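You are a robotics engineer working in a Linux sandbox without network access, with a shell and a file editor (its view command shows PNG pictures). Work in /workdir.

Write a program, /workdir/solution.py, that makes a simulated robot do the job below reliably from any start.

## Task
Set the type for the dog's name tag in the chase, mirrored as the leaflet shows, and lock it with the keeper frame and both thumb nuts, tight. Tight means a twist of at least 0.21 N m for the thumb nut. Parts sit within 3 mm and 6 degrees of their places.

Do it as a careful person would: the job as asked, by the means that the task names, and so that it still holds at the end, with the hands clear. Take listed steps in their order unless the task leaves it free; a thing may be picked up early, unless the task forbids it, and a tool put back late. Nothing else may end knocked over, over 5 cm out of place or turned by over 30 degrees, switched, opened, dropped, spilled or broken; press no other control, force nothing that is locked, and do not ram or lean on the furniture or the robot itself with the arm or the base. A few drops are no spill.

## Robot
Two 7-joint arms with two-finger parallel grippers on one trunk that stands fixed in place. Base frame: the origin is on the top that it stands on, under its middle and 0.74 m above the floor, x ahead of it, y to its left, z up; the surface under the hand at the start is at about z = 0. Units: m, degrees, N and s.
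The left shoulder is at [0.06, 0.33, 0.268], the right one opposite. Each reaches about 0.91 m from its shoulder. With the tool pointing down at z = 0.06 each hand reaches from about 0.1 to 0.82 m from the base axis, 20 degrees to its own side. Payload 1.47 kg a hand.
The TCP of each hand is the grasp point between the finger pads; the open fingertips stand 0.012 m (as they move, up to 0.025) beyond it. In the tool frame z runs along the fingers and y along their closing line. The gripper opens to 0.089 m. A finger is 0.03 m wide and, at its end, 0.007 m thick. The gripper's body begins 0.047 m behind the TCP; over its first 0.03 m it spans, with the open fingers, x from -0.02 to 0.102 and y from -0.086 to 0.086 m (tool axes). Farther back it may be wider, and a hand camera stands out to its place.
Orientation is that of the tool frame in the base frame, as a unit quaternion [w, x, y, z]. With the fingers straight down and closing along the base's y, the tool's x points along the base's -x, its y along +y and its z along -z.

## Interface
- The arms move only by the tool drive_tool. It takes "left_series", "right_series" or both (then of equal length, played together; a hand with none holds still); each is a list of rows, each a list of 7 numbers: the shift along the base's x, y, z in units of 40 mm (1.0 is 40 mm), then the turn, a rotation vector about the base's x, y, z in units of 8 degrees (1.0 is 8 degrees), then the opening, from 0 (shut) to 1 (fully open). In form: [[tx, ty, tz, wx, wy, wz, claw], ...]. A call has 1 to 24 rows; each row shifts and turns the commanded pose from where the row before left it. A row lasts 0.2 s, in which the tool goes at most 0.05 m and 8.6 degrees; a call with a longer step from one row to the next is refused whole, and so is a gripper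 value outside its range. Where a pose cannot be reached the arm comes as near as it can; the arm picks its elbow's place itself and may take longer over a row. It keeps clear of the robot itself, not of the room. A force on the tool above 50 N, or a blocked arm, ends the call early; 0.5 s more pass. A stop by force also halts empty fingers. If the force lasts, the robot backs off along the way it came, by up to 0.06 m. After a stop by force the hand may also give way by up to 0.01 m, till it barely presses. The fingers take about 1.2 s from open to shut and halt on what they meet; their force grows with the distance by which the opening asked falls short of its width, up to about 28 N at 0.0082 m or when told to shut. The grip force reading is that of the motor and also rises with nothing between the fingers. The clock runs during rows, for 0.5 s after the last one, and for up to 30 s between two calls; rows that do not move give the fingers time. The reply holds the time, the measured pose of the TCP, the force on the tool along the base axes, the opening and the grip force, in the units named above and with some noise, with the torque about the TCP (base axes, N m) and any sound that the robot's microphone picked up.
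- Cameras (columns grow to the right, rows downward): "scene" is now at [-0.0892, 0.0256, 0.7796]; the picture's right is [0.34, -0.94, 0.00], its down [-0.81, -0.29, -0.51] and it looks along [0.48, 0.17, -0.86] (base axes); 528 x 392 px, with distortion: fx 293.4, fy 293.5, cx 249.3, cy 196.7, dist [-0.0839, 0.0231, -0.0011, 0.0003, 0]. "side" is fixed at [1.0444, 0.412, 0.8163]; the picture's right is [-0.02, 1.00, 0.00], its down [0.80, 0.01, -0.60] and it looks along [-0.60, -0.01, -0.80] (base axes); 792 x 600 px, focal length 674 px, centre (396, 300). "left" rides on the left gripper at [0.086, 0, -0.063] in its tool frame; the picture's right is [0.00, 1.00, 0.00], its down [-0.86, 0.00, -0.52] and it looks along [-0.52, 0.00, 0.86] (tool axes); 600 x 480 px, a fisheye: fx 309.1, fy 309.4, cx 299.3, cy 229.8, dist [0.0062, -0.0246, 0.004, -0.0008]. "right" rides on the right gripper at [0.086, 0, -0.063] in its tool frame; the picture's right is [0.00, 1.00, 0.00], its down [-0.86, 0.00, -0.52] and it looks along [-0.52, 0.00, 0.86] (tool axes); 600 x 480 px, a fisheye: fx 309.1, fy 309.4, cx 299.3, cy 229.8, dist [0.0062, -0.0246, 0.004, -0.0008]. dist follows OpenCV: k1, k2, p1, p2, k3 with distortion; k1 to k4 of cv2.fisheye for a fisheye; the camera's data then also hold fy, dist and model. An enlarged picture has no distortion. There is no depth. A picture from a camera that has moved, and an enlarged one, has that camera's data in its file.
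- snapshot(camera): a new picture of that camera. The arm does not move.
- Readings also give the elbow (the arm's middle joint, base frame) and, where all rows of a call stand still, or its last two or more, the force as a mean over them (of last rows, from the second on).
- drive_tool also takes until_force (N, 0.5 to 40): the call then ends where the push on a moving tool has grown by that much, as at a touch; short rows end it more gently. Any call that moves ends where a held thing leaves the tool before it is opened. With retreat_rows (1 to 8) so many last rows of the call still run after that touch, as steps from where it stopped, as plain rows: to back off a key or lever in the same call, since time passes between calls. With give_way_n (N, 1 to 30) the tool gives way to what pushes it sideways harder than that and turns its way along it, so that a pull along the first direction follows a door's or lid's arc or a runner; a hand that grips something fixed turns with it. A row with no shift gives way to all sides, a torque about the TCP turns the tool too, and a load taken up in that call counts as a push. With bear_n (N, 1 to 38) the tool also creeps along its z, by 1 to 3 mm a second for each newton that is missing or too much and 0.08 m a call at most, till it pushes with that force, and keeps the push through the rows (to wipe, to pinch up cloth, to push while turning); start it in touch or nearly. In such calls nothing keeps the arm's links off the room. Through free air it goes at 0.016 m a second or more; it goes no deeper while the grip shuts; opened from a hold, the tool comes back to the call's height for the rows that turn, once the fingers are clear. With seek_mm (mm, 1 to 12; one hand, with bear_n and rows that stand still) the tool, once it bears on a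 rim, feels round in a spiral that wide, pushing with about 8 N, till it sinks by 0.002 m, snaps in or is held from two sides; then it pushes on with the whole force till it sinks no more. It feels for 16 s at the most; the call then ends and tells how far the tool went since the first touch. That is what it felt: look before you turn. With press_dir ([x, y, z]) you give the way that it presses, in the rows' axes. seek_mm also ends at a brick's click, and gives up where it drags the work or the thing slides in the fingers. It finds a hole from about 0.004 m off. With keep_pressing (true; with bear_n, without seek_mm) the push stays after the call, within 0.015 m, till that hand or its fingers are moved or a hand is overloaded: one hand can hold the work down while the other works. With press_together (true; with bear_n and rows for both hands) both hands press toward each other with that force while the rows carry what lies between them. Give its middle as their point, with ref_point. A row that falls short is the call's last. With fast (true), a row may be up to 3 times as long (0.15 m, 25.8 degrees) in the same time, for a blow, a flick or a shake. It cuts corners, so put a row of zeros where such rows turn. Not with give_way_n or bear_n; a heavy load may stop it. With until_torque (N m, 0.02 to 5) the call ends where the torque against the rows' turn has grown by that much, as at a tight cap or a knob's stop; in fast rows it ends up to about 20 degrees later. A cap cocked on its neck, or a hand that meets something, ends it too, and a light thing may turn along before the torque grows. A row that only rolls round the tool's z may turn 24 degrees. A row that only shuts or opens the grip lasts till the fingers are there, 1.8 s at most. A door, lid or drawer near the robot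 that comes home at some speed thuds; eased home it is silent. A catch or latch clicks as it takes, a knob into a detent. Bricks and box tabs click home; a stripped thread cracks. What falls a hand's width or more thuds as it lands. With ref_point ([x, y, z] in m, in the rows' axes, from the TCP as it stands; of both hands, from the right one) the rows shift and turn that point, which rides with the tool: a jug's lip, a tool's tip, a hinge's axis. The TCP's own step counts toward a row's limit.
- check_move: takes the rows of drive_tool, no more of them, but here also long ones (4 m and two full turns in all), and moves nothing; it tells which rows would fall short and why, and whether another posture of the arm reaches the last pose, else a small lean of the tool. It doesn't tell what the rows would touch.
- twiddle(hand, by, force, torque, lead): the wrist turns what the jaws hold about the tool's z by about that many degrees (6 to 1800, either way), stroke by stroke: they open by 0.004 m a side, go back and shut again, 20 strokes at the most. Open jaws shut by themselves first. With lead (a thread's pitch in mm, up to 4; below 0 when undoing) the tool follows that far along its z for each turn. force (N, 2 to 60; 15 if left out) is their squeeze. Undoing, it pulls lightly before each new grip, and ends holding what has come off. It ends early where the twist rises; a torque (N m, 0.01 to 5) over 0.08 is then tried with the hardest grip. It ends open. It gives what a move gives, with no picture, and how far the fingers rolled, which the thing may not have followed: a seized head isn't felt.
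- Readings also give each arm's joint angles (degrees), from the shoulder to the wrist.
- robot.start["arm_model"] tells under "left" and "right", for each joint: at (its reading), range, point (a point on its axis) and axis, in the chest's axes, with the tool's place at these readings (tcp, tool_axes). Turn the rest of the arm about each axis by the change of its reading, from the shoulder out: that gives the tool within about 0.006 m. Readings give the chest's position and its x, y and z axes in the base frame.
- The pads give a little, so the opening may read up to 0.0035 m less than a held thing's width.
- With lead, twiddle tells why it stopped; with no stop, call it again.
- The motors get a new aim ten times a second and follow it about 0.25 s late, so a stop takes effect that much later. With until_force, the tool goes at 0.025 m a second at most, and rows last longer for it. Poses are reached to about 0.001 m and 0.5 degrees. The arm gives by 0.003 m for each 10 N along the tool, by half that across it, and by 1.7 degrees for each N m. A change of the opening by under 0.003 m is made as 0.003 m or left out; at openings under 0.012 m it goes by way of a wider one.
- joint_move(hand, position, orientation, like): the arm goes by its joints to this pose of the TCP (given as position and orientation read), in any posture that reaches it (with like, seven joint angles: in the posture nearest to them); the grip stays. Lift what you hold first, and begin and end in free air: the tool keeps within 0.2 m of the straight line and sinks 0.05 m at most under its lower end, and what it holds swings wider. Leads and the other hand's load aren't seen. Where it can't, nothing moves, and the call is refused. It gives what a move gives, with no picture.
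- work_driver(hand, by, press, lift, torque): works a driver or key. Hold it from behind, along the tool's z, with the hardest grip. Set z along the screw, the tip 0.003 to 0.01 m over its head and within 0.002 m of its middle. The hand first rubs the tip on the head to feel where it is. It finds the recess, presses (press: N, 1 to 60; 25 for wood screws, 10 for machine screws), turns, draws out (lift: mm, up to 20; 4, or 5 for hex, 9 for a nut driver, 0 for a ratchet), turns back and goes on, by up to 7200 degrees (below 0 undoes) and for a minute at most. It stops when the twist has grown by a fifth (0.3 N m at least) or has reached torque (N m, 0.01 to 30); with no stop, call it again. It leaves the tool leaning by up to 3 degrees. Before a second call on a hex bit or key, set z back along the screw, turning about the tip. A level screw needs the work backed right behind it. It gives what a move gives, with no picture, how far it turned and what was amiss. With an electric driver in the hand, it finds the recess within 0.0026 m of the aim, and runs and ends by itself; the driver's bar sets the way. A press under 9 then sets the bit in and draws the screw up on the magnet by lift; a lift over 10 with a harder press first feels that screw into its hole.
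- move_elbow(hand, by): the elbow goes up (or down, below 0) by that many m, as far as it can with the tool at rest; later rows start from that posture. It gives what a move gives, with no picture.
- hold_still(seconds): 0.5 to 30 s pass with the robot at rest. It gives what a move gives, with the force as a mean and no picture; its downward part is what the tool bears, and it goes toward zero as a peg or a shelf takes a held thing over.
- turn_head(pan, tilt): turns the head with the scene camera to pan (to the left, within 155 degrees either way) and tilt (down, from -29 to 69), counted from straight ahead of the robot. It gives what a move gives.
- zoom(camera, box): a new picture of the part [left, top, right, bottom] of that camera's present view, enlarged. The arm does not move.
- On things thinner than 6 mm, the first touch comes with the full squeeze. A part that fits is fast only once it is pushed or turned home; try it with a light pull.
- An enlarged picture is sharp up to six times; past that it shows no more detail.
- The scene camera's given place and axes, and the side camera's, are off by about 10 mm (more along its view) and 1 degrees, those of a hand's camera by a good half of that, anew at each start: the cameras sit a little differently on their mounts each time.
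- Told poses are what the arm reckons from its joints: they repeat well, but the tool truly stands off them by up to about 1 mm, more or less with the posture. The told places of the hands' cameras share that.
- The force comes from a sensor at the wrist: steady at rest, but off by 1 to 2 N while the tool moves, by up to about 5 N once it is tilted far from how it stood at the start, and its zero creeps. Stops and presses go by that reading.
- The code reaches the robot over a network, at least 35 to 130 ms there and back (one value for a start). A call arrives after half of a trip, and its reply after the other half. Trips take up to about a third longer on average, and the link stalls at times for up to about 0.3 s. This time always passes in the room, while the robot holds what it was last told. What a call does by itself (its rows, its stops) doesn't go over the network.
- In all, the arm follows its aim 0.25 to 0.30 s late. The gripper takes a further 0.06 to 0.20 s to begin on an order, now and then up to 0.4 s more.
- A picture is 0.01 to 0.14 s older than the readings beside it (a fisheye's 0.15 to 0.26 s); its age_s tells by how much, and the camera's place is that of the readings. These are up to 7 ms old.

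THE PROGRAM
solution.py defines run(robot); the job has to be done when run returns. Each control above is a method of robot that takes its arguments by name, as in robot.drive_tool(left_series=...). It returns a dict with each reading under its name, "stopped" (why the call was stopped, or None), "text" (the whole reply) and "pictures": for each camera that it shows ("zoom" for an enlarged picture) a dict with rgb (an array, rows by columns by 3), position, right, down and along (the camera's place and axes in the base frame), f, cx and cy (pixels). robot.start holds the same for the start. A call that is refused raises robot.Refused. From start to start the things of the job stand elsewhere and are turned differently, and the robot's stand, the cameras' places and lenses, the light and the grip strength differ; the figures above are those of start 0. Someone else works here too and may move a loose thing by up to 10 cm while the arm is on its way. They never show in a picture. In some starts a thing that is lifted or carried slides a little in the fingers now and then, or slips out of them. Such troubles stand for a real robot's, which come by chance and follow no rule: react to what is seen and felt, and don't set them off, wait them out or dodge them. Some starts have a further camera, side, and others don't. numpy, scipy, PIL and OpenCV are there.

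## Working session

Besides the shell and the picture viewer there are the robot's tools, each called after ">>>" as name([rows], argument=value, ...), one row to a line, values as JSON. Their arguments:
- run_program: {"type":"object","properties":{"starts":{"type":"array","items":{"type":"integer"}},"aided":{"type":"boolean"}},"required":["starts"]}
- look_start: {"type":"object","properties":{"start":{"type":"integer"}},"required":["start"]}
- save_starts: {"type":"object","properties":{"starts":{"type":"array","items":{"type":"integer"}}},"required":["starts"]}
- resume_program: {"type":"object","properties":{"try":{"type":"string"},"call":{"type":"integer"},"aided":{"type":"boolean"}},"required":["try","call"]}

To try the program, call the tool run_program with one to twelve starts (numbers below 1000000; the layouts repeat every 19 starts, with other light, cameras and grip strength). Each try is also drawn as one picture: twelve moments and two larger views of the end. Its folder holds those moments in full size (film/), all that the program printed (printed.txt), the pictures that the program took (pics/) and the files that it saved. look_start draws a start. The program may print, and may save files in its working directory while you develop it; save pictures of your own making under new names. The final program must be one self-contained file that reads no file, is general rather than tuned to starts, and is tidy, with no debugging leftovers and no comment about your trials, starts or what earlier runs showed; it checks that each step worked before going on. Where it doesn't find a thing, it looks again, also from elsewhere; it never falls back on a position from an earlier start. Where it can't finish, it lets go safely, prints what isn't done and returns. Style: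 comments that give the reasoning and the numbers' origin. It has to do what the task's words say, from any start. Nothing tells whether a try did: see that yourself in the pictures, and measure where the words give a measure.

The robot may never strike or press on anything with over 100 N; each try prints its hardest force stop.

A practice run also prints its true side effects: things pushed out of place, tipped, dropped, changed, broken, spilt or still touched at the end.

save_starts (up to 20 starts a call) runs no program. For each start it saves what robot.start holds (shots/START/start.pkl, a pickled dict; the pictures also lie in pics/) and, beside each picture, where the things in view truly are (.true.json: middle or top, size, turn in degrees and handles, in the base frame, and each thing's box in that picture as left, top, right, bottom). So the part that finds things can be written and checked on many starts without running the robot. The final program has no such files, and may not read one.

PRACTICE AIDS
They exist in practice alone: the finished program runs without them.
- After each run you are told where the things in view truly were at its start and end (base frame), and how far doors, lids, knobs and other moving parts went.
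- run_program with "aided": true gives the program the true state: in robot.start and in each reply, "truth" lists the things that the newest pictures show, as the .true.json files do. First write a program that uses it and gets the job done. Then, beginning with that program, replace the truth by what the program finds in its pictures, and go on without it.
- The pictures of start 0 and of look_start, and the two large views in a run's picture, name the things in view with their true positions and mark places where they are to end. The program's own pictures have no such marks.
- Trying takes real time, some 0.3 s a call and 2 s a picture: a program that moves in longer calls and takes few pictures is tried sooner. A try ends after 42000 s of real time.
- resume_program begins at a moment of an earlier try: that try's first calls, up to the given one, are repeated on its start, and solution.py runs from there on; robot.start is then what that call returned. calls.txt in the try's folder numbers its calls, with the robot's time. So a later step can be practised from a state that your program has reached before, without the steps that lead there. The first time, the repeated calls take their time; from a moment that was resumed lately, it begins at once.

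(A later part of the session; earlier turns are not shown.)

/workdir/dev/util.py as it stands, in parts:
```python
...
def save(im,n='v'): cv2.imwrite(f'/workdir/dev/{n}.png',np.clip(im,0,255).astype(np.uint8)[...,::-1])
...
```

>>> run_program(starts=[103,104,105,106,107,108,109,110,111,112,113,114])

```text
start 103: the program ran to its end; ended at 637 s after 506 calls; force stops 0; side effects: none; picture: runs/054_start103/film.png
truly, at the start (base frame, m): paw block middle [0.061, -0.1, 0.018], turned 136.0 degrees; letter m block middle [0.471, -0.316, 0.018], turned -125.0 degrees; letter a block middle [0.381, -0.006, 0.018], turned -33.0 degrees; letter p block middle [0.288, 0.078, 0.018], turned 27.0 degrees; letter l block middle [0.405, -0.133, 0.018], turned 19.0 degrees; letter e block middle [0.127, -0.062, 0.018], turned -10.0 degrees; bone block middle [0.292, -0.299, 0.018], turned 176.0 degrees; keeper frame middle [0.663, -0.277, 0.016], turned -49.0 degrees; thumb nut middle [0.436, -0.464, 0.007], turned 62.0 degrees; thumb nut middle [0.433, -0.052, 0.007], turned 46.0 degrees; leaflet middle [0.599, 0.016, 0.133], turned -48.0 degrees; letter t block middle [0.17, 0.081, 0.018], turned -43.0 degrees; frame rest middle [0.663, -0.277, 0.006], turned -49.0 degrees; leather name tag middle [0.249, 0.235, 0.002], turned -39.0 degrees
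truly, at the end (base frame, m): paw block middle [0.359, -0.243, 0.03], turned -45.0 degrees; letter m block middle [0.343, -0.227, 0.03], turned -45.0 degrees; letter a block middle [0.329, -0.213, 0.03], turned -45.0 degrees; letter p block middle [0.316, -0.2, 0.03], turned -45.0 degrees; letter l block middle [0.306, -0.189, 0.03], turned -45.0 degrees; letter e block middle [0.295, -0.179, 0.03], turned -45.0 degrees; bone block middle [0.28, -0.165, 0.03], turned 135.0 degrees; keeper frame middle [0.319, -0.204, 0.026], turned 135.0 degrees; thumb nut middle [0.39, -0.274, 0.037], turned 6.0 degrees; thumb nut middle [0.249, -0.133, 0.037], turned -105.0 degrees
P: the chase is not seen clearly
Done: the type is set and locked, and both nuts are tight.

start 104: the program ran to its end; ended at 750 s after 555 calls; force stops 0; side effects: none; picture: runs/054_start104/film.png
truly, at the start (base frame, m): paw block middle [0.676, 0.34, 0.018], turned 118.0 degrees; letter m block middle [0.452, 0.14, 0.018], turned -85.0 degrees; letter a block middle [0.544, 0.512, 0.018], turned -33.0 degrees; letter p block middle [0.785, 0.477, 0.018], turned -40.0 degrees; letter l block middle [0.491, 0.178, 0.018], turned -44.0 degrees; letter e block middle [0.545, 0.222, 0.018], turned 128.0 degrees; bone block middle [0.566, 0.337, 0.018], turned -143.0 degrees; keeper frame middle [0.186, 0.009, 0.016], turned -140.0 degrees; thumb nut middle [0.366, 0.11, 0.007], turned 131.0 degrees; thumb nut middle [0.127, 0.136, 0.007], turned 171.0 degrees; leaflet middle [0.553, -0.01, 0.133], turned -145.0 degrees; frame rest middle [0.186, 0.009, 0.006], turned -140.0 degrees
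truly, at the end (base frame, m): paw block middle [0.323, 0.207, 0.03], turned -135.0 degrees; letter m block middle [0.339, 0.223, 0.03], turned -135.0 degrees; letter a block middle [0.353, 0.236, 0.03], turned -135.0 degrees; letter p block middle [0.365, 0.249, 0.03], turned -135.0 degrees; letter l block middle [0.376, 0.26, 0.03], turned -135.0 degrees; letter e block middle [0.387, 0.271, 0.03], turned -135.0 degrees; bone block middle [0.401, 0.285, 0.03], turned -135.0 degrees; keeper frame middle [0.362, 0.246, 0.026], turned -135.0 degrees; thumb nut middle [0.432, 0.316, 0.037], turned -147.0 degrees; thumb nut middle [0.292, 0.176, 0.037], turned -157.0 degrees
nut: the nut is not seen clearly where it was
Done: the type is set and locked, and both nuts are tight.

start 105: the program ran to its end; ended at 675 s after 504 calls; force stops 0; side effects: none; picture: runs/054_start105/film.png
truly, at the start (base frame, m): paw block middle [0.277, -0.056, 0.018], turned 119.0 degrees; letter m block middle [0.074, 0.136, 0.018], turned -34.0 degrees; letter a block middle [0.386, -0.079, 0.018], turned 162.0 degrees; letter p block middle [0.517, -0.208, 0.018], turned -34.0 degrees; letter l block middle [0.336, 0.05, 0.018], turned 132.0 degrees; letter e block middle [0.164, 0.023, 0.018], turned 180.0 degrees; bone block middle [0.111, 0.041, 0.018], turned 53.0 degrees; keeper frame middle [0.55, -0.363, 0.016], turned -32.0 degrees; thumb nut middle [0.372, -0.134, 0.007], turned -56.0 degrees; thumb nut middle [0.452, -0.137, 0.007], turned 118.0 degrees; leaflet middle [0.559, 0.059, 0.133], turned -47.0 degrees; leather name tag middle [0.249, 0.235, 0.002], turned -39.0 degrees; letter t block middle [0.17, 0.081, 0.018], turned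 -43.0 degrees; frame rest middle [0.55, -0.363, 0.006], turned -32.0 degrees
truly, at the end (base frame, m): paw block middle [0.359, -0.243, 0.03], turned -45.0 degrees; letter m block middle [0.343, -0.227, 0.03], turned -45.0 degrees; letter a block middle [0.329, -0.213, 0.03], turned -45.0 degrees; letter p block middle [0.316, -0.2, 0.03], turned -45.0 degrees; letter l block middle [0.306, -0.189, 0.03], turned -45.0 degrees; letter e block middle [0.295, -0.179, 0.03], turned -45.0 degrees; bone block middle [0.281, -0.164, 0.03], turned -45.0 degrees; keeper frame middle [0.32, -0.204, 0.026], turned 135.0 degrees; thumb nut middle [0.249, -0.133, 0.037], turned -65.0 degrees; thumb nut middle [0.39, -0.274, 0.037], turned 101.0 degrees
Done: the type is set and locked, and both nuts are tight.

start 106: the program ran to its end; ended at 805 s after 605 calls; force stops 0; side effects: none; picture: runs/054_start106/film.png
truly, at the start (base frame, m): paw block middle [0.23, 0.081, 0.018], turned -102.0 degrees; letter m block middle [0.204, -0.036, 0.018], turned -130.0 degrees; letter a block middle [0.173, 0.14, 0.018], turned -110.0 degrees; letter p block middle [0.339, -0.043, 0.018], turned -152.0 degrees; letter l block middle [0.111, 0.028, 0.018], turned 174.0 degrees; letter e block middle [0.115, -0.11, 0.018], turned 55.0 degrees; bone block middle [0.258, -0.023, 0.018], turned -66.0 degrees; keeper frame middle [0.608, -0.329, 0.016], turned -42.0 degrees; thumb nut middle [0.555, -0.439, 0.007], turned 5.0 degrees; thumb nut middle [0.398, -0.158, 0.007], turned -80.0 degrees; leaflet middle [0.508, 0.028, 0.133], turned -40.0 degrees; letter t block middle [0.17, 0.081, 0.018], turned -43.0 degrees; frame rest middle [0.608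, -0.329, 0.006], turned -42.0 degrees; leather name tag middle [0.249, 0.235, 0.002], turned -39.0 degrees
truly, at the end (base frame, m): paw block middle [0.358, -0.242, 0.03], turned -45.0 degrees; letter m block middle [0.343, -0.227, 0.03], turned -45.0 degrees; letter a block middle [0.329, -0.213, 0.03], turned -45.0 degrees; letter p block middle [0.317, -0.2, 0.03], turned -45.0 degrees; letter l block middle [0.305, -0.189, 0.03], turned -45.0 degrees; letter e block middle [0.295, -0.179, 0.03], turned -45.0 degrees; bone block middle [0.281, -0.164, 0.03], turned -45.0 degrees; keeper frame middle [0.32, -0.203, 0.026], turned -45.0 degrees; thumb nut middle [0.39, -0.274, 0.037], turned -51.0 degrees; thumb nut middle [0.249, -0.133, 0.037], turned -93.0 degrees
L: stopped in row 7 (left hand): the held thing left the tool; the commanded pose is now the measured one
keeper: stopped (right hand): the held thing left the tool; the commanded pose is now the measured one
Done: the type is set and locked, and both nuts are tight.

start 107: the program ran to its end; ended at 636 s after 497 calls; force stops 0; side effects: none; picture: runs/054_start107/film.png
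truly, at the start (base frame, m): paw block middle [0.314, -0.083, 0.018], turned 128.0 degrees; letter m block middle [0.395, -0.112, 0.018], turned 49.0 degrees; letter a block middle [0.235, -0.069, 0.018], turned 151.0 degrees; letter p block middle [0.253, -0.235, 0.018], turned -115.0 degrees; letter l block middle [0.274, 0.029, 0.018], turned -98.0 degrees; letter e block middle [0.131, -0.032, 0.018], turned -149.0 degrees; bone block middle [0.202, -0.183, 0.018], turned -129.0 degrees; keeper frame middle [0.647, -0.355, 0.016], turned -12.0 degrees; thumb nut middle [0.448, -0.226, 0.007], turned 42.0 degrees; thumb nut middle [0.45, -0.355, 0.007], turned -32.0 degrees; leaflet middle [0.575, 0.01, 0.133], turned -48.0 degrees; letter t block middle [0.17, 0.081, 0.018], turned -43.0 degrees; frame rest middle [0.647, -0.355, 0.006], turned -12.0 degrees; leather name tag middle [0.249, 0.235, 0.002], turned -39.0 degrees
truly, at the end (base frame, m): paw block middle [0.359, -0.243, 0.03], turned -45.0 degrees; letter m block middle [0.343, -0.227, 0.03], turned -45.0 degrees; letter a block middle [0.329, -0.213, 0.03], turned -45.0 degrees; letter p block middle [0.316, -0.2, 0.03], turned -45.0 degrees; letter l block middle [0.306, -0.189, 0.03], turned -45.0 degrees; letter e block middle [0.295, -0.179, 0.03], turned -45.0 degrees; bone block middle [0.281, -0.164, 0.03], turned -45.0 degrees; keeper frame middle [0.32, -0.204, 0.026], turned -45.0 degrees; thumb nut middle [0.249, -0.133, 0.037], turned 92.0 degrees; thumb nut middle [0.39, -0.274, 0.037], turned -48.0 degrees
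Done: the type is set and locked, and both nuts are tight.

start 108: the program ran to its end; ended at 647 s after 501 calls; force stops 0; side effects: none; picture: runs/054_start108/film.png
truly, at the start (base frame, m): paw block middle [0.376, -0.14, 0.018], turned -155.0 degrees; letter m block middle [0.13, 0.129, 0.018], turned 21.0 degrees; letter a block middle [0.313, 0.087, 0.018], turned -161.0 degrees; letter p block middle [0.301, -0.08, 0.018], turned -89.0 degrees; letter l block middle [0.19, 0.124, 0.018], turned 94.0 degrees; letter e block middle [0.338, -0.053, 0.018], turned 172.0 degrees; bone block middle [0.195, -0.016, 0.018], turned 71.0 degrees; keeper frame middle [0.65, -0.287, 0.016], turned -39.0 degrees; thumb nut middle [0.487, -0.144, 0.007], turned -55.0 degrees; thumb nut middle [0.598, -0.479, 0.007], turned -156.0 degrees; leaflet middle [0.572, 0.046, 0.133], turned -48.0 degrees
truly, at the end (base frame, m): paw block middle [0.359, -0.243, 0.03], turned -45.0 degrees; letter m block middle [0.343, -0.227, 0.03], turned -45.0 degrees; letter a block middle [0.329, -0.213, 0.03], turned -45.0 degrees; letter p block middle [0.316, -0.2, 0.03], turned -45.0 degrees; letter l block middle [0.305, -0.189, 0.03], turned -45.0 degrees; letter e block middle [0.295, -0.179, 0.03], turned -45.0 degrees; bone block middle [0.281, -0.164, 0.03], turned -45.0 degrees; keeper frame middle [0.32, -0.203, 0.026], turned 135.0 degrees; thumb nut middle [0.249, -0.133, 0.037], turned -105.0 degrees; thumb nut middle [0.39, -0.274, 0.037], turned 145.0 degrees
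Done: the type is set and locked, and both nuts are tight.

start 109: the program ran to its end; ended at 738 s after 526 calls; force stops 0; side effects: none; picture: runs/054_start109/film.png
truly, at the start (base frame, m): paw block middle [0.629, 0.009, 0.018], turned 146.0 degrees; letter m block middle [0.287, -0.213, 0.018], turned -44.0 degrees; letter a block middle [0.341, -0.154, 0.018], turned 176.0 degrees; letter p block middle [0.459, 0.01, 0.018], turned -25.0 degrees; letter l block middle [0.522, -0.119, 0.018], turned -11.0 degrees; letter e block middle [0.413, -0.081, 0.018], turned -167.0 degrees; bone block middle [0.494, 0.133, 0.018], turned 3.0 degrees; keeper frame middle [0.82, 0.032, 0.016], turned 6.0 degrees; thumb nut middle [0.545, 0.021, 0.007], turned -156.0 degrees; thumb nut middle [0.892, -0.189, 0.007], turned 109.0 degrees; letter t block middle [0.313, 0.027, 0.018], turned 2.0 degrees; leather name tag middle [0.26, 0.192, 0.002], turned 6.0 degrees
truly, at the end (base frame, m): paw block middle [0.676, -0.068, 0.03], turned 0.0 degrees; letter m block middle [0.653, -0.068, 0.03], turned 0.0 degrees; letter a block middle [0.633, -0.068, 0.03], turned 0.0 degrees; letter p block middle [0.615, -0.068, 0.03], turned 0.0 degrees; letter l block middle [0.6, -0.068, 0.03], turned 0.0 degrees; letter e block middle [0.585, -0.068, 0.03], turned 0.0 degrees; bone block middle [0.565, -0.068, 0.03], turned 0.0 degrees; keeper frame middle [0.621, -0.068, 0.026], turned 0.0 degrees; thumb nut middle [0.52, -0.068, 0.037], turned -167.0 degrees; thumb nut middle [0.72, -0.068, 0.037], turned 155.0 degrees
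Done: the type is set and locked, and both nuts are tight.

start 110: the program ran to its end; ended at 669 s after 490 calls; force stops 0; side effects: none; picture: runs/054_start110/film.png
truly, at the start (base frame, m): paw block middle [0.108, -0.185, 0.018], turned -173.0 degrees; letter m block middle [0.219, -0.086, 0.018], turned 151.0 degrees; letter a block middle [0.115, 0.084, 0.018], turned 26.0 degrees; letter p block middle [0.204, -0.19, 0.018], turned -68.0 degrees; letter l block middle [0.256, 0.147, 0.018], turned -47.0 degrees; letter e block middle [0.024, -0.099, 0.018], turned 123.0 degrees; bone block middle [0.151, 0.154, 0.018], turned 22.0 degrees; keeper frame middle [0.53, -0.268, 0.016], turned -65.0 degrees; thumb nut middle [0.284, -0.303, 0.007], turned 44.0 degrees; thumb nut middle [0.748, -0.27, 0.007], turned 113.0 degrees; frame rest middle [0.53, -0.268, 0.006], turned -65.0 degrees; leaflet middle [0.578, 0.005, 0.133], turned -49.0 degrees; letter t block middle [0.17, 0.081, 0.018], turned -43.0 degrees; leather name tag middle [0.249, 0.235, 0.002], turned -39.0 degrees
truly, at the end (base frame, m): paw block middle [0.359, -0.243, 0.03], turned -45.0 degrees; letter m block middle [0.344, -0.227, 0.03], turned -45.0 degrees; letter a block middle [0.329, -0.213, 0.03], turned -45.0 degrees; letter p block middle [0.317, -0.2, 0.03], turned -45.0 degrees; letter l block middle [0.306, -0.189, 0.03], turned -45.0 degrees; letter e block middle [0.295, -0.179, 0.03], turned -45.0 degrees; bone block middle [0.281, -0.165, 0.03], turned 135.0 degrees; keeper frame middle [0.32, -0.203, 0.026], turned 135.0 degrees; thumb nut middle [0.249, -0.133, 0.037], turned -6.0 degrees; thumb nut middle [0.39, -0.274, 0.037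], turned 52.0 degrees
Done: the type is set and locked, and both nuts are tight.

start 111: the program ran to its end; ended at 739 s after 585 calls; force stops 0; side effects: none; picture: runs/054_start111/film.png
truly, at the start (base frame, m): paw block middle [0.334, -0.08, 0.018], turned -127.0 degrees; letter m block middle [0.188, 0.018, 0.018], turned 21.0 degrees; letter a block middle [0.235, -0.062, 0.018], turned 70.0 degrees; letter p block middle [-0.028, 0.112, 0.018], turned -116.0 degrees; letter l block middle [0.296, -0.144, 0.018], turned 33.0 degrees; letter e block middle [0.005, -0.173, 0.018], turned 108.0 degrees; bone block middle [0.12, 0.03, 0.018], turned -150.0 degrees; keeper frame middle [0.561, -0.331, 0.016], turned -53.0 degrees; thumb nut middle [0.427, -0.139, 0.007], turned -132.0 degrees; thumb nut middle [0.404, -0.234, 0.007], turned -164.0 degrees; leaflet middle [0.492, 0.054, 0.133], turned -39.0 degrees; frame rest middle [0.561, -0.331, 0.006], turned -53.0 degrees
truly, at the end (base frame, m): paw block middle [0.288, -0.243, 0.03], turned -45.0 degrees; letter m block middle [0.273, -0.227, 0.03], turned -45.0 degrees; letter a block middle [0.258, -0.214, 0.03], turned -45.0 degrees; letter p block middle [0.246, -0.201, 0.03], turned -45.0 degrees; letter l block middle [0.235, -0.189, 0.03], turned -45.0 degrees; letter e block middle [0.224, -0.179, 0.03], turned -45.0 degrees; bone block middle [0.21, -0.165, 0.03], turned 135.0 degrees; keeper frame middle [0.249, -0.204, 0.026], turned -45.0 degrees; thumb nut middle [0.319, -0.274, 0.037], turned 171.0 degrees; thumb nut middle [0.179, -0.133, 0.037], turned 144.0 degrees
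Done: the type is set and locked, and both nuts are tight.

start 112: the program ran to its end; ended at 699 s after 530 calls; force stops 0; side effects: none; picture: runs/054_start112/film.png
truly, at the start (base frame, m): paw block middle [0.222, -0.175, 0.018], turned 34.0 degrees; letter m block middle [0.395, -0.338, 0.018], turned -167.0 degrees; letter a block middle [0.129, -0.116, 0.018], turned -49.0 degrees; letter p block middle [0.285, -0.077, 0.018], turned 86.0 degrees; letter l block middle [0.182, -0.021, 0.018], turned 1.0 degrees; letter e block middle [0.148, 0.144, 0.018], turned 74.0 degrees; bone block middle [0.15, 0.025, 0.018], turned -91.0 degrees; keeper frame middle [0.609, -0.402, 0.016], turned -57.0 degrees; thumb nut middle [0.49, -0.288, 0.007], turned -134.0 degrees; thumb nut middle [0.28, -0.28, 0.007], turned 62.0 degrees; leaflet middle [0.524, 0.021, 0.133], turned -38.0 degrees; frame rest middle [0.609, -0.402, 0.006], turned -57.0 degrees; letter t block middle [0.17, 0.081, 0.018], turned -43.0 degrees
truly, at the end (base frame, m): paw block middle [0.359, -0.243, 0.03], turned -45.0 degrees; letter m block middle [0.343, -0.227, 0.03], turned -45.0 degrees; letter a block middle [0.329, -0.213, 0.03], turned -45.0 degrees; letter p block middle [0.316, -0.2, 0.03], turned -45.0 degrees; letter l block middle [0.306, -0.189, 0.03], turned -45.0 degrees; letter e block middle [0.295, -0.179, 0.03], turned -45.0 degrees; bone block middle [0.281, -0.164, 0.03], turned 135.0 degrees; keeper frame middle [0.32, -0.204, 0.026], turned 135.0 degrees; thumb nut middle [0.39, -0.274, 0.037], turned -153.0 degrees; thumb nut middle [0.249, -0.133, 0.037], turned -12.0 degrees
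nut: the nut is not seen clearly where it was
Done: the type is set and locked, and both nuts are tight.

start 113: the program ran to its end; ended at 664 s after 524 calls; force stops 0; side effects: none; picture: runs/054_start113/film.png
truly, at the start (base frame, m): paw block middle [0.386, -0.064, 0.018], turned 118.0 degrees; letter m block middle [0.314, -0.011, 0.018], turned 133.0 degrees; letter a block middle [0.204, -0.04, 0.018], turned 107.0 degrees; letter p block middle [0.096, 0.035, 0.018], turned 179.0 degrees; letter l block middle [0.271, -0.06, 0.018], turned 116.0 degrees; letter e block middle [0.328, -0.081, 0.018], turned -121.0 degrees; bone block middle [0.447, -0.199, 0.018], turned 167.0 degrees; keeper frame middle [0.632, -0.35, 0.016], turned -46.0 degrees; thumb nut middle [0.407, -0.438, 0.007], turned -51.0 degrees; thumb nut middle [0.489, -0.317, 0.007], turned -1.0 degrees; leaflet middle [0.533, 0.036, 0.133], turned -58.0 degrees; frame rest middle [0.632, -0.35, 0.006], turned -46.0 degrees; letter t block middle [0.17, 0.081, 0.018], turned -43.0 degrees
truly, at the end (base frame, m): paw block middle [0.36, -0.243, 0.03], turned -45.0 degrees; letter m block middle [0.343, -0.227, 0.03], turned -45.0 degrees; letter a block middle [0.329, -0.213, 0.03], turned -45.0 degrees; letter p block middle [0.316, -0.2, 0.03], turned -45.0 degrees; letter l block middle [0.306, -0.189, 0.03], turned -45.0 degrees; letter e block middle [0.295, -0.179, 0.03], turned -45.0 degrees; bone block middle [0.281, -0.164, 0.03], turned -45.0 degrees; keeper frame middle [0.32, -0.204, 0.026], turned 135.0 degrees; thumb nut middle [0.39, -0.274, 0.037], turned -104.0 degrees; thumb nut middle [0.249, -0.133, 0.037], turned 168.0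 degrees
nut: the nut has slid far in the fingers
Done: the type is set and locked, and both nuts are tight.

start 114: the program ran to its end; ended at 690 s after 513 calls; force stops 0; side effects: none; picture: runs/054_start114/film.png
truly, at the start (base frame, m): paw block middle [0.753, 0.35, 0.018], turned 110.0 degrees; letter m block middle [0.779, 0.409, 0.018], turned 174.0 degrees; letter a block middle [0.565, 0.561, 0.018], turned 38.0 degrees; letter p block middle [0.698, 0.575, 0.018], turned 64.0 degrees; letter l block middle [0.384, 0.133, 0.018], turned 118.0 degrees; letter e block middle [0.527, 0.322, 0.018], turned -17.0 degrees; bone block middle [0.503, 0.364, 0.018], turned 32.0 degrees; keeper frame middle [0.227, -0.079, 0.016], turned -139.0 degrees; thumb nut middle [0.517, 0.222, 0.007], turned 59.0 degrees; thumb nut middle [0.099, 0.073, 0.007], turned 13.0 degrees; leaflet middle [0.575, 0.018, 0.133], turned -138.0 degrees; frame rest middle [0.227, -0.079, 0.006], turned -139.0 degrees; letter t block middle [0.646, 0.396, 0.018], turned -133.0 degrees
truly, at the end (base frame, m): paw block middle [0.323, 0.206, 0.03], turned -135.0 degrees; letter m block middle [0.339, 0.222, 0.03], turned -135.0 degrees; letter a block middle [0.353, 0.236, 0.03], turned -135.0 degrees; letter p block middle [0.365, 0.249, 0.03], turned -135.0 degrees; letter l block middle [0.376, 0.261, 0.03], turned -135.0 degrees; letter e block middle [0.387, 0.271, 0.03], turned -135.0 degrees; bone block middle [0.401, 0.285, 0.03], turned -135.0 degrees; keeper frame middle [0.362, 0.246, 0.026], turned 45.0 degrees; thumb nut middle [0.432, 0.316, 0.037], turned 57.0 degrees; thumb nut middle [0.292, 0.176, 0.037], turned 151.0 degrees
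Done: the type is set and locked, and both nuts are tight.
```

```bash
cd /workdir && cmp solution.py dev/final_v3.py && echo same; ls runs/054_start106 runs/054_start106/film; for s in $(seq 103 114); do echo "== $s"; cat runs/054_start$s/printed.txt; done; tail -3 runs/054_start106/calls.txt | cut -c1-300
```

```text
same
runs/054_start106:
calls.txt
film
film.png
pics
printed.txt
solution.py

runs/054_start106/film:
00_0s.png
01_25s.png
02_53s.png
03_90s.png
04_126s.png
05_181s.png
06_283s.png
07_393s.png
08_517s.png
09_608s.png
10_716s.png
11_805s.png
== 103
P: the chase is not seen clearly
Done: the type is set and locked, and both nuts are tight.
== 104
nut: the nut is not seen clearly where it was
Done: the type is set and locked, and both nuts are tight.
== 105
Done: the type is set and locked, and both nuts are tight.
== 106
L: stopped in row 7 (left hand): the held thing left the tool; the commanded pose is now the measured one
keeper: stopped (right hand): the held thing left the tool; the commanded pose is now the measured one
Done: the type is set and locked, and both nuts are tight.
== 107
Done: the type is set and locked, and both nuts are tight.
== 108
Done: the type is set and locked, and both nuts are tight.
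== 109
Done: the type is set and locked, and both nuts are tight.
== 110
Done: the type is set and locked, and both nuts are tight.
== 111
Done: the type is set and locked, and both nuts are tight.
== 112
nut: the nut is not seen clearly where it was
Done: the type is set and locked, and both nuts are tight.
== 113
nut: the nut has slid far in the fingers
Done: the type is set and locked, and both nuts are tight.
== 114
Done: the type is set and locked, and both nuts are tight.
603 803.1 s joint_move
604 804.0 s joint_move
605 804.8 s joint_move
```

View /workdir/runs/054_start106/film.png

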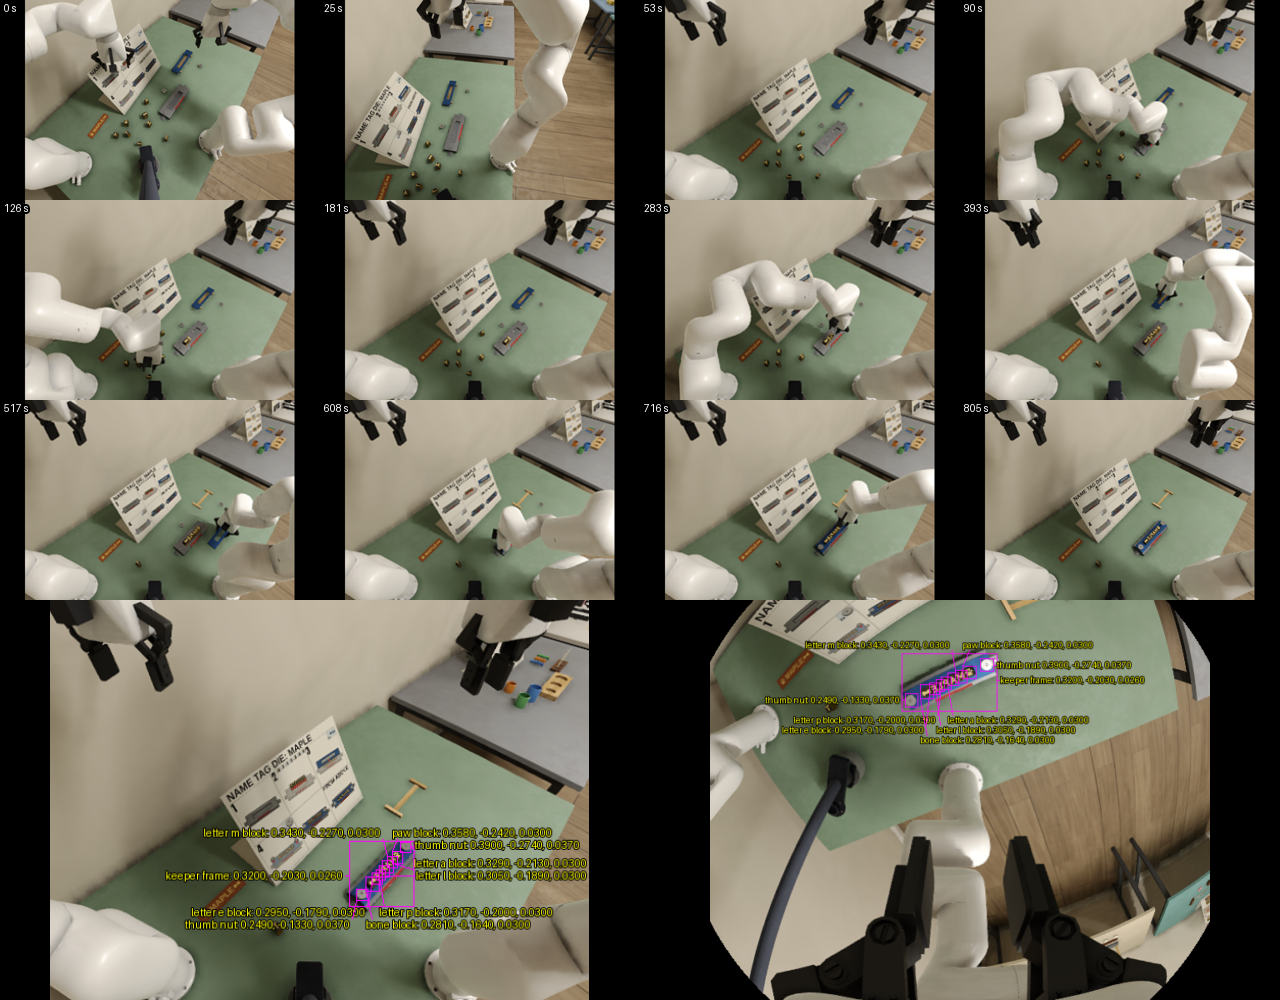

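```bash
cd /workdir && python3 - <<'EOF'
from PIL import Image, ImageDraw
import glob
ims=[]
for s in range(103,115):
    f=sorted(glob.glob(f'runs/054_start{s}/film/*.png'))[-1]
    im=Image.open(f).convert('RGB').resize((480,356)); ImageDraw.Draw(im).text((4,4),str(s),fill=(255,255,0)); ims.append(im)
W=Image.new('RGB',(480*4,356*3))
for i,im in enumerate(ims): W.paste(im,(480*(i%4),356*(i//4)))
W.save('dev/ends054.png')
EOF
grep -nE "open\(|pickle|truth|imwrite|\.save\(|say\(|np\.load|time\.sleep" solution.py; echo ---; grep -niE "\b(trial|earlier run|start [0-9]+|debug|todo)\b" solution.py; echo ---; grep -nE "^(import|from) " solution.py; sed -n 1,30p solution.py; cmp runs/054_start114/solution.py solution.py && echo "tested file == solution.py"
```

```text
---
2240:            if name == 'nut':  # it rests on the thread's start 7.5 mm above its place
---
6:from contextlib import suppress
7:from copy import copy
8:from functools import cached_property
9:from itertools import chain, product
11:import cv2
12:import numpy as np
13:from scipy.ndimage import gaussian_filter, gaussian_filter1d
14:from scipy.optimize import least_squares
15:from scipy.spatial import ConvexHull
16:from scipy.spatial.transform import Rotation
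"""Set the name tag's type in the chase and lock it with the keeper and both nuts.

Lengths are in mm and angles in degrees; metres appear only in the robot's calls.
A pose is a 4 x 4 matrix in the base frame.
"""
from contextlib import suppress
from copy import copy
from functools import cached_property
from itertools import chain, product

import cv2
import numpy as np
from scipy.ndimage import gaussian_filter, gaussian_filter1d
from scipy.optimize import least_squares
from scipy.spatial import ConvexHull
from scipy.spatial.transform import Rotation


class Trouble(Exception):
    """A step did not work; the caller may look again and retry."""


class NoWay(Trouble):
    """An arm cannot get to a pose from where it is."""


# ---------------------------------------------------------------- poses

def shift(x=0.0, y=0.0, z=0.0):
    pose = np.eye(4)
tested file == solution.py
```

View /workdir/dev/ends054.png

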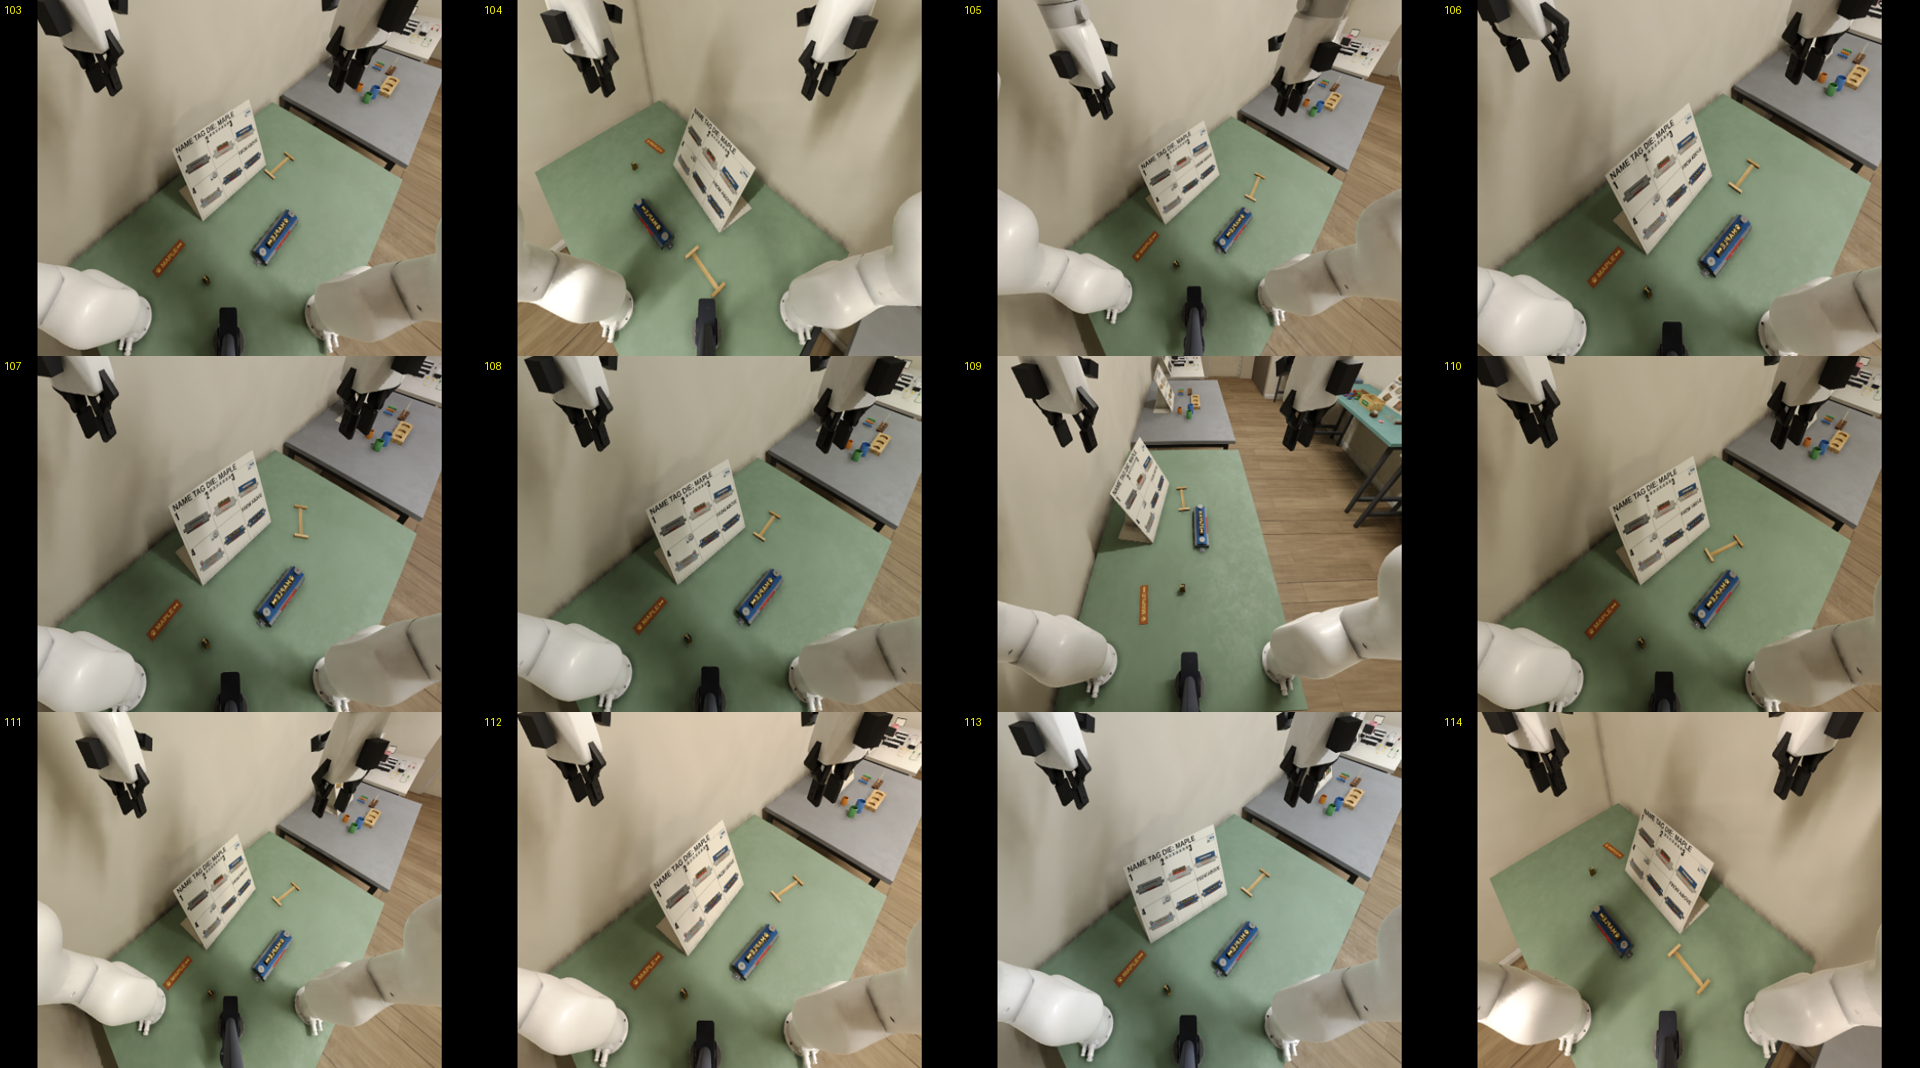

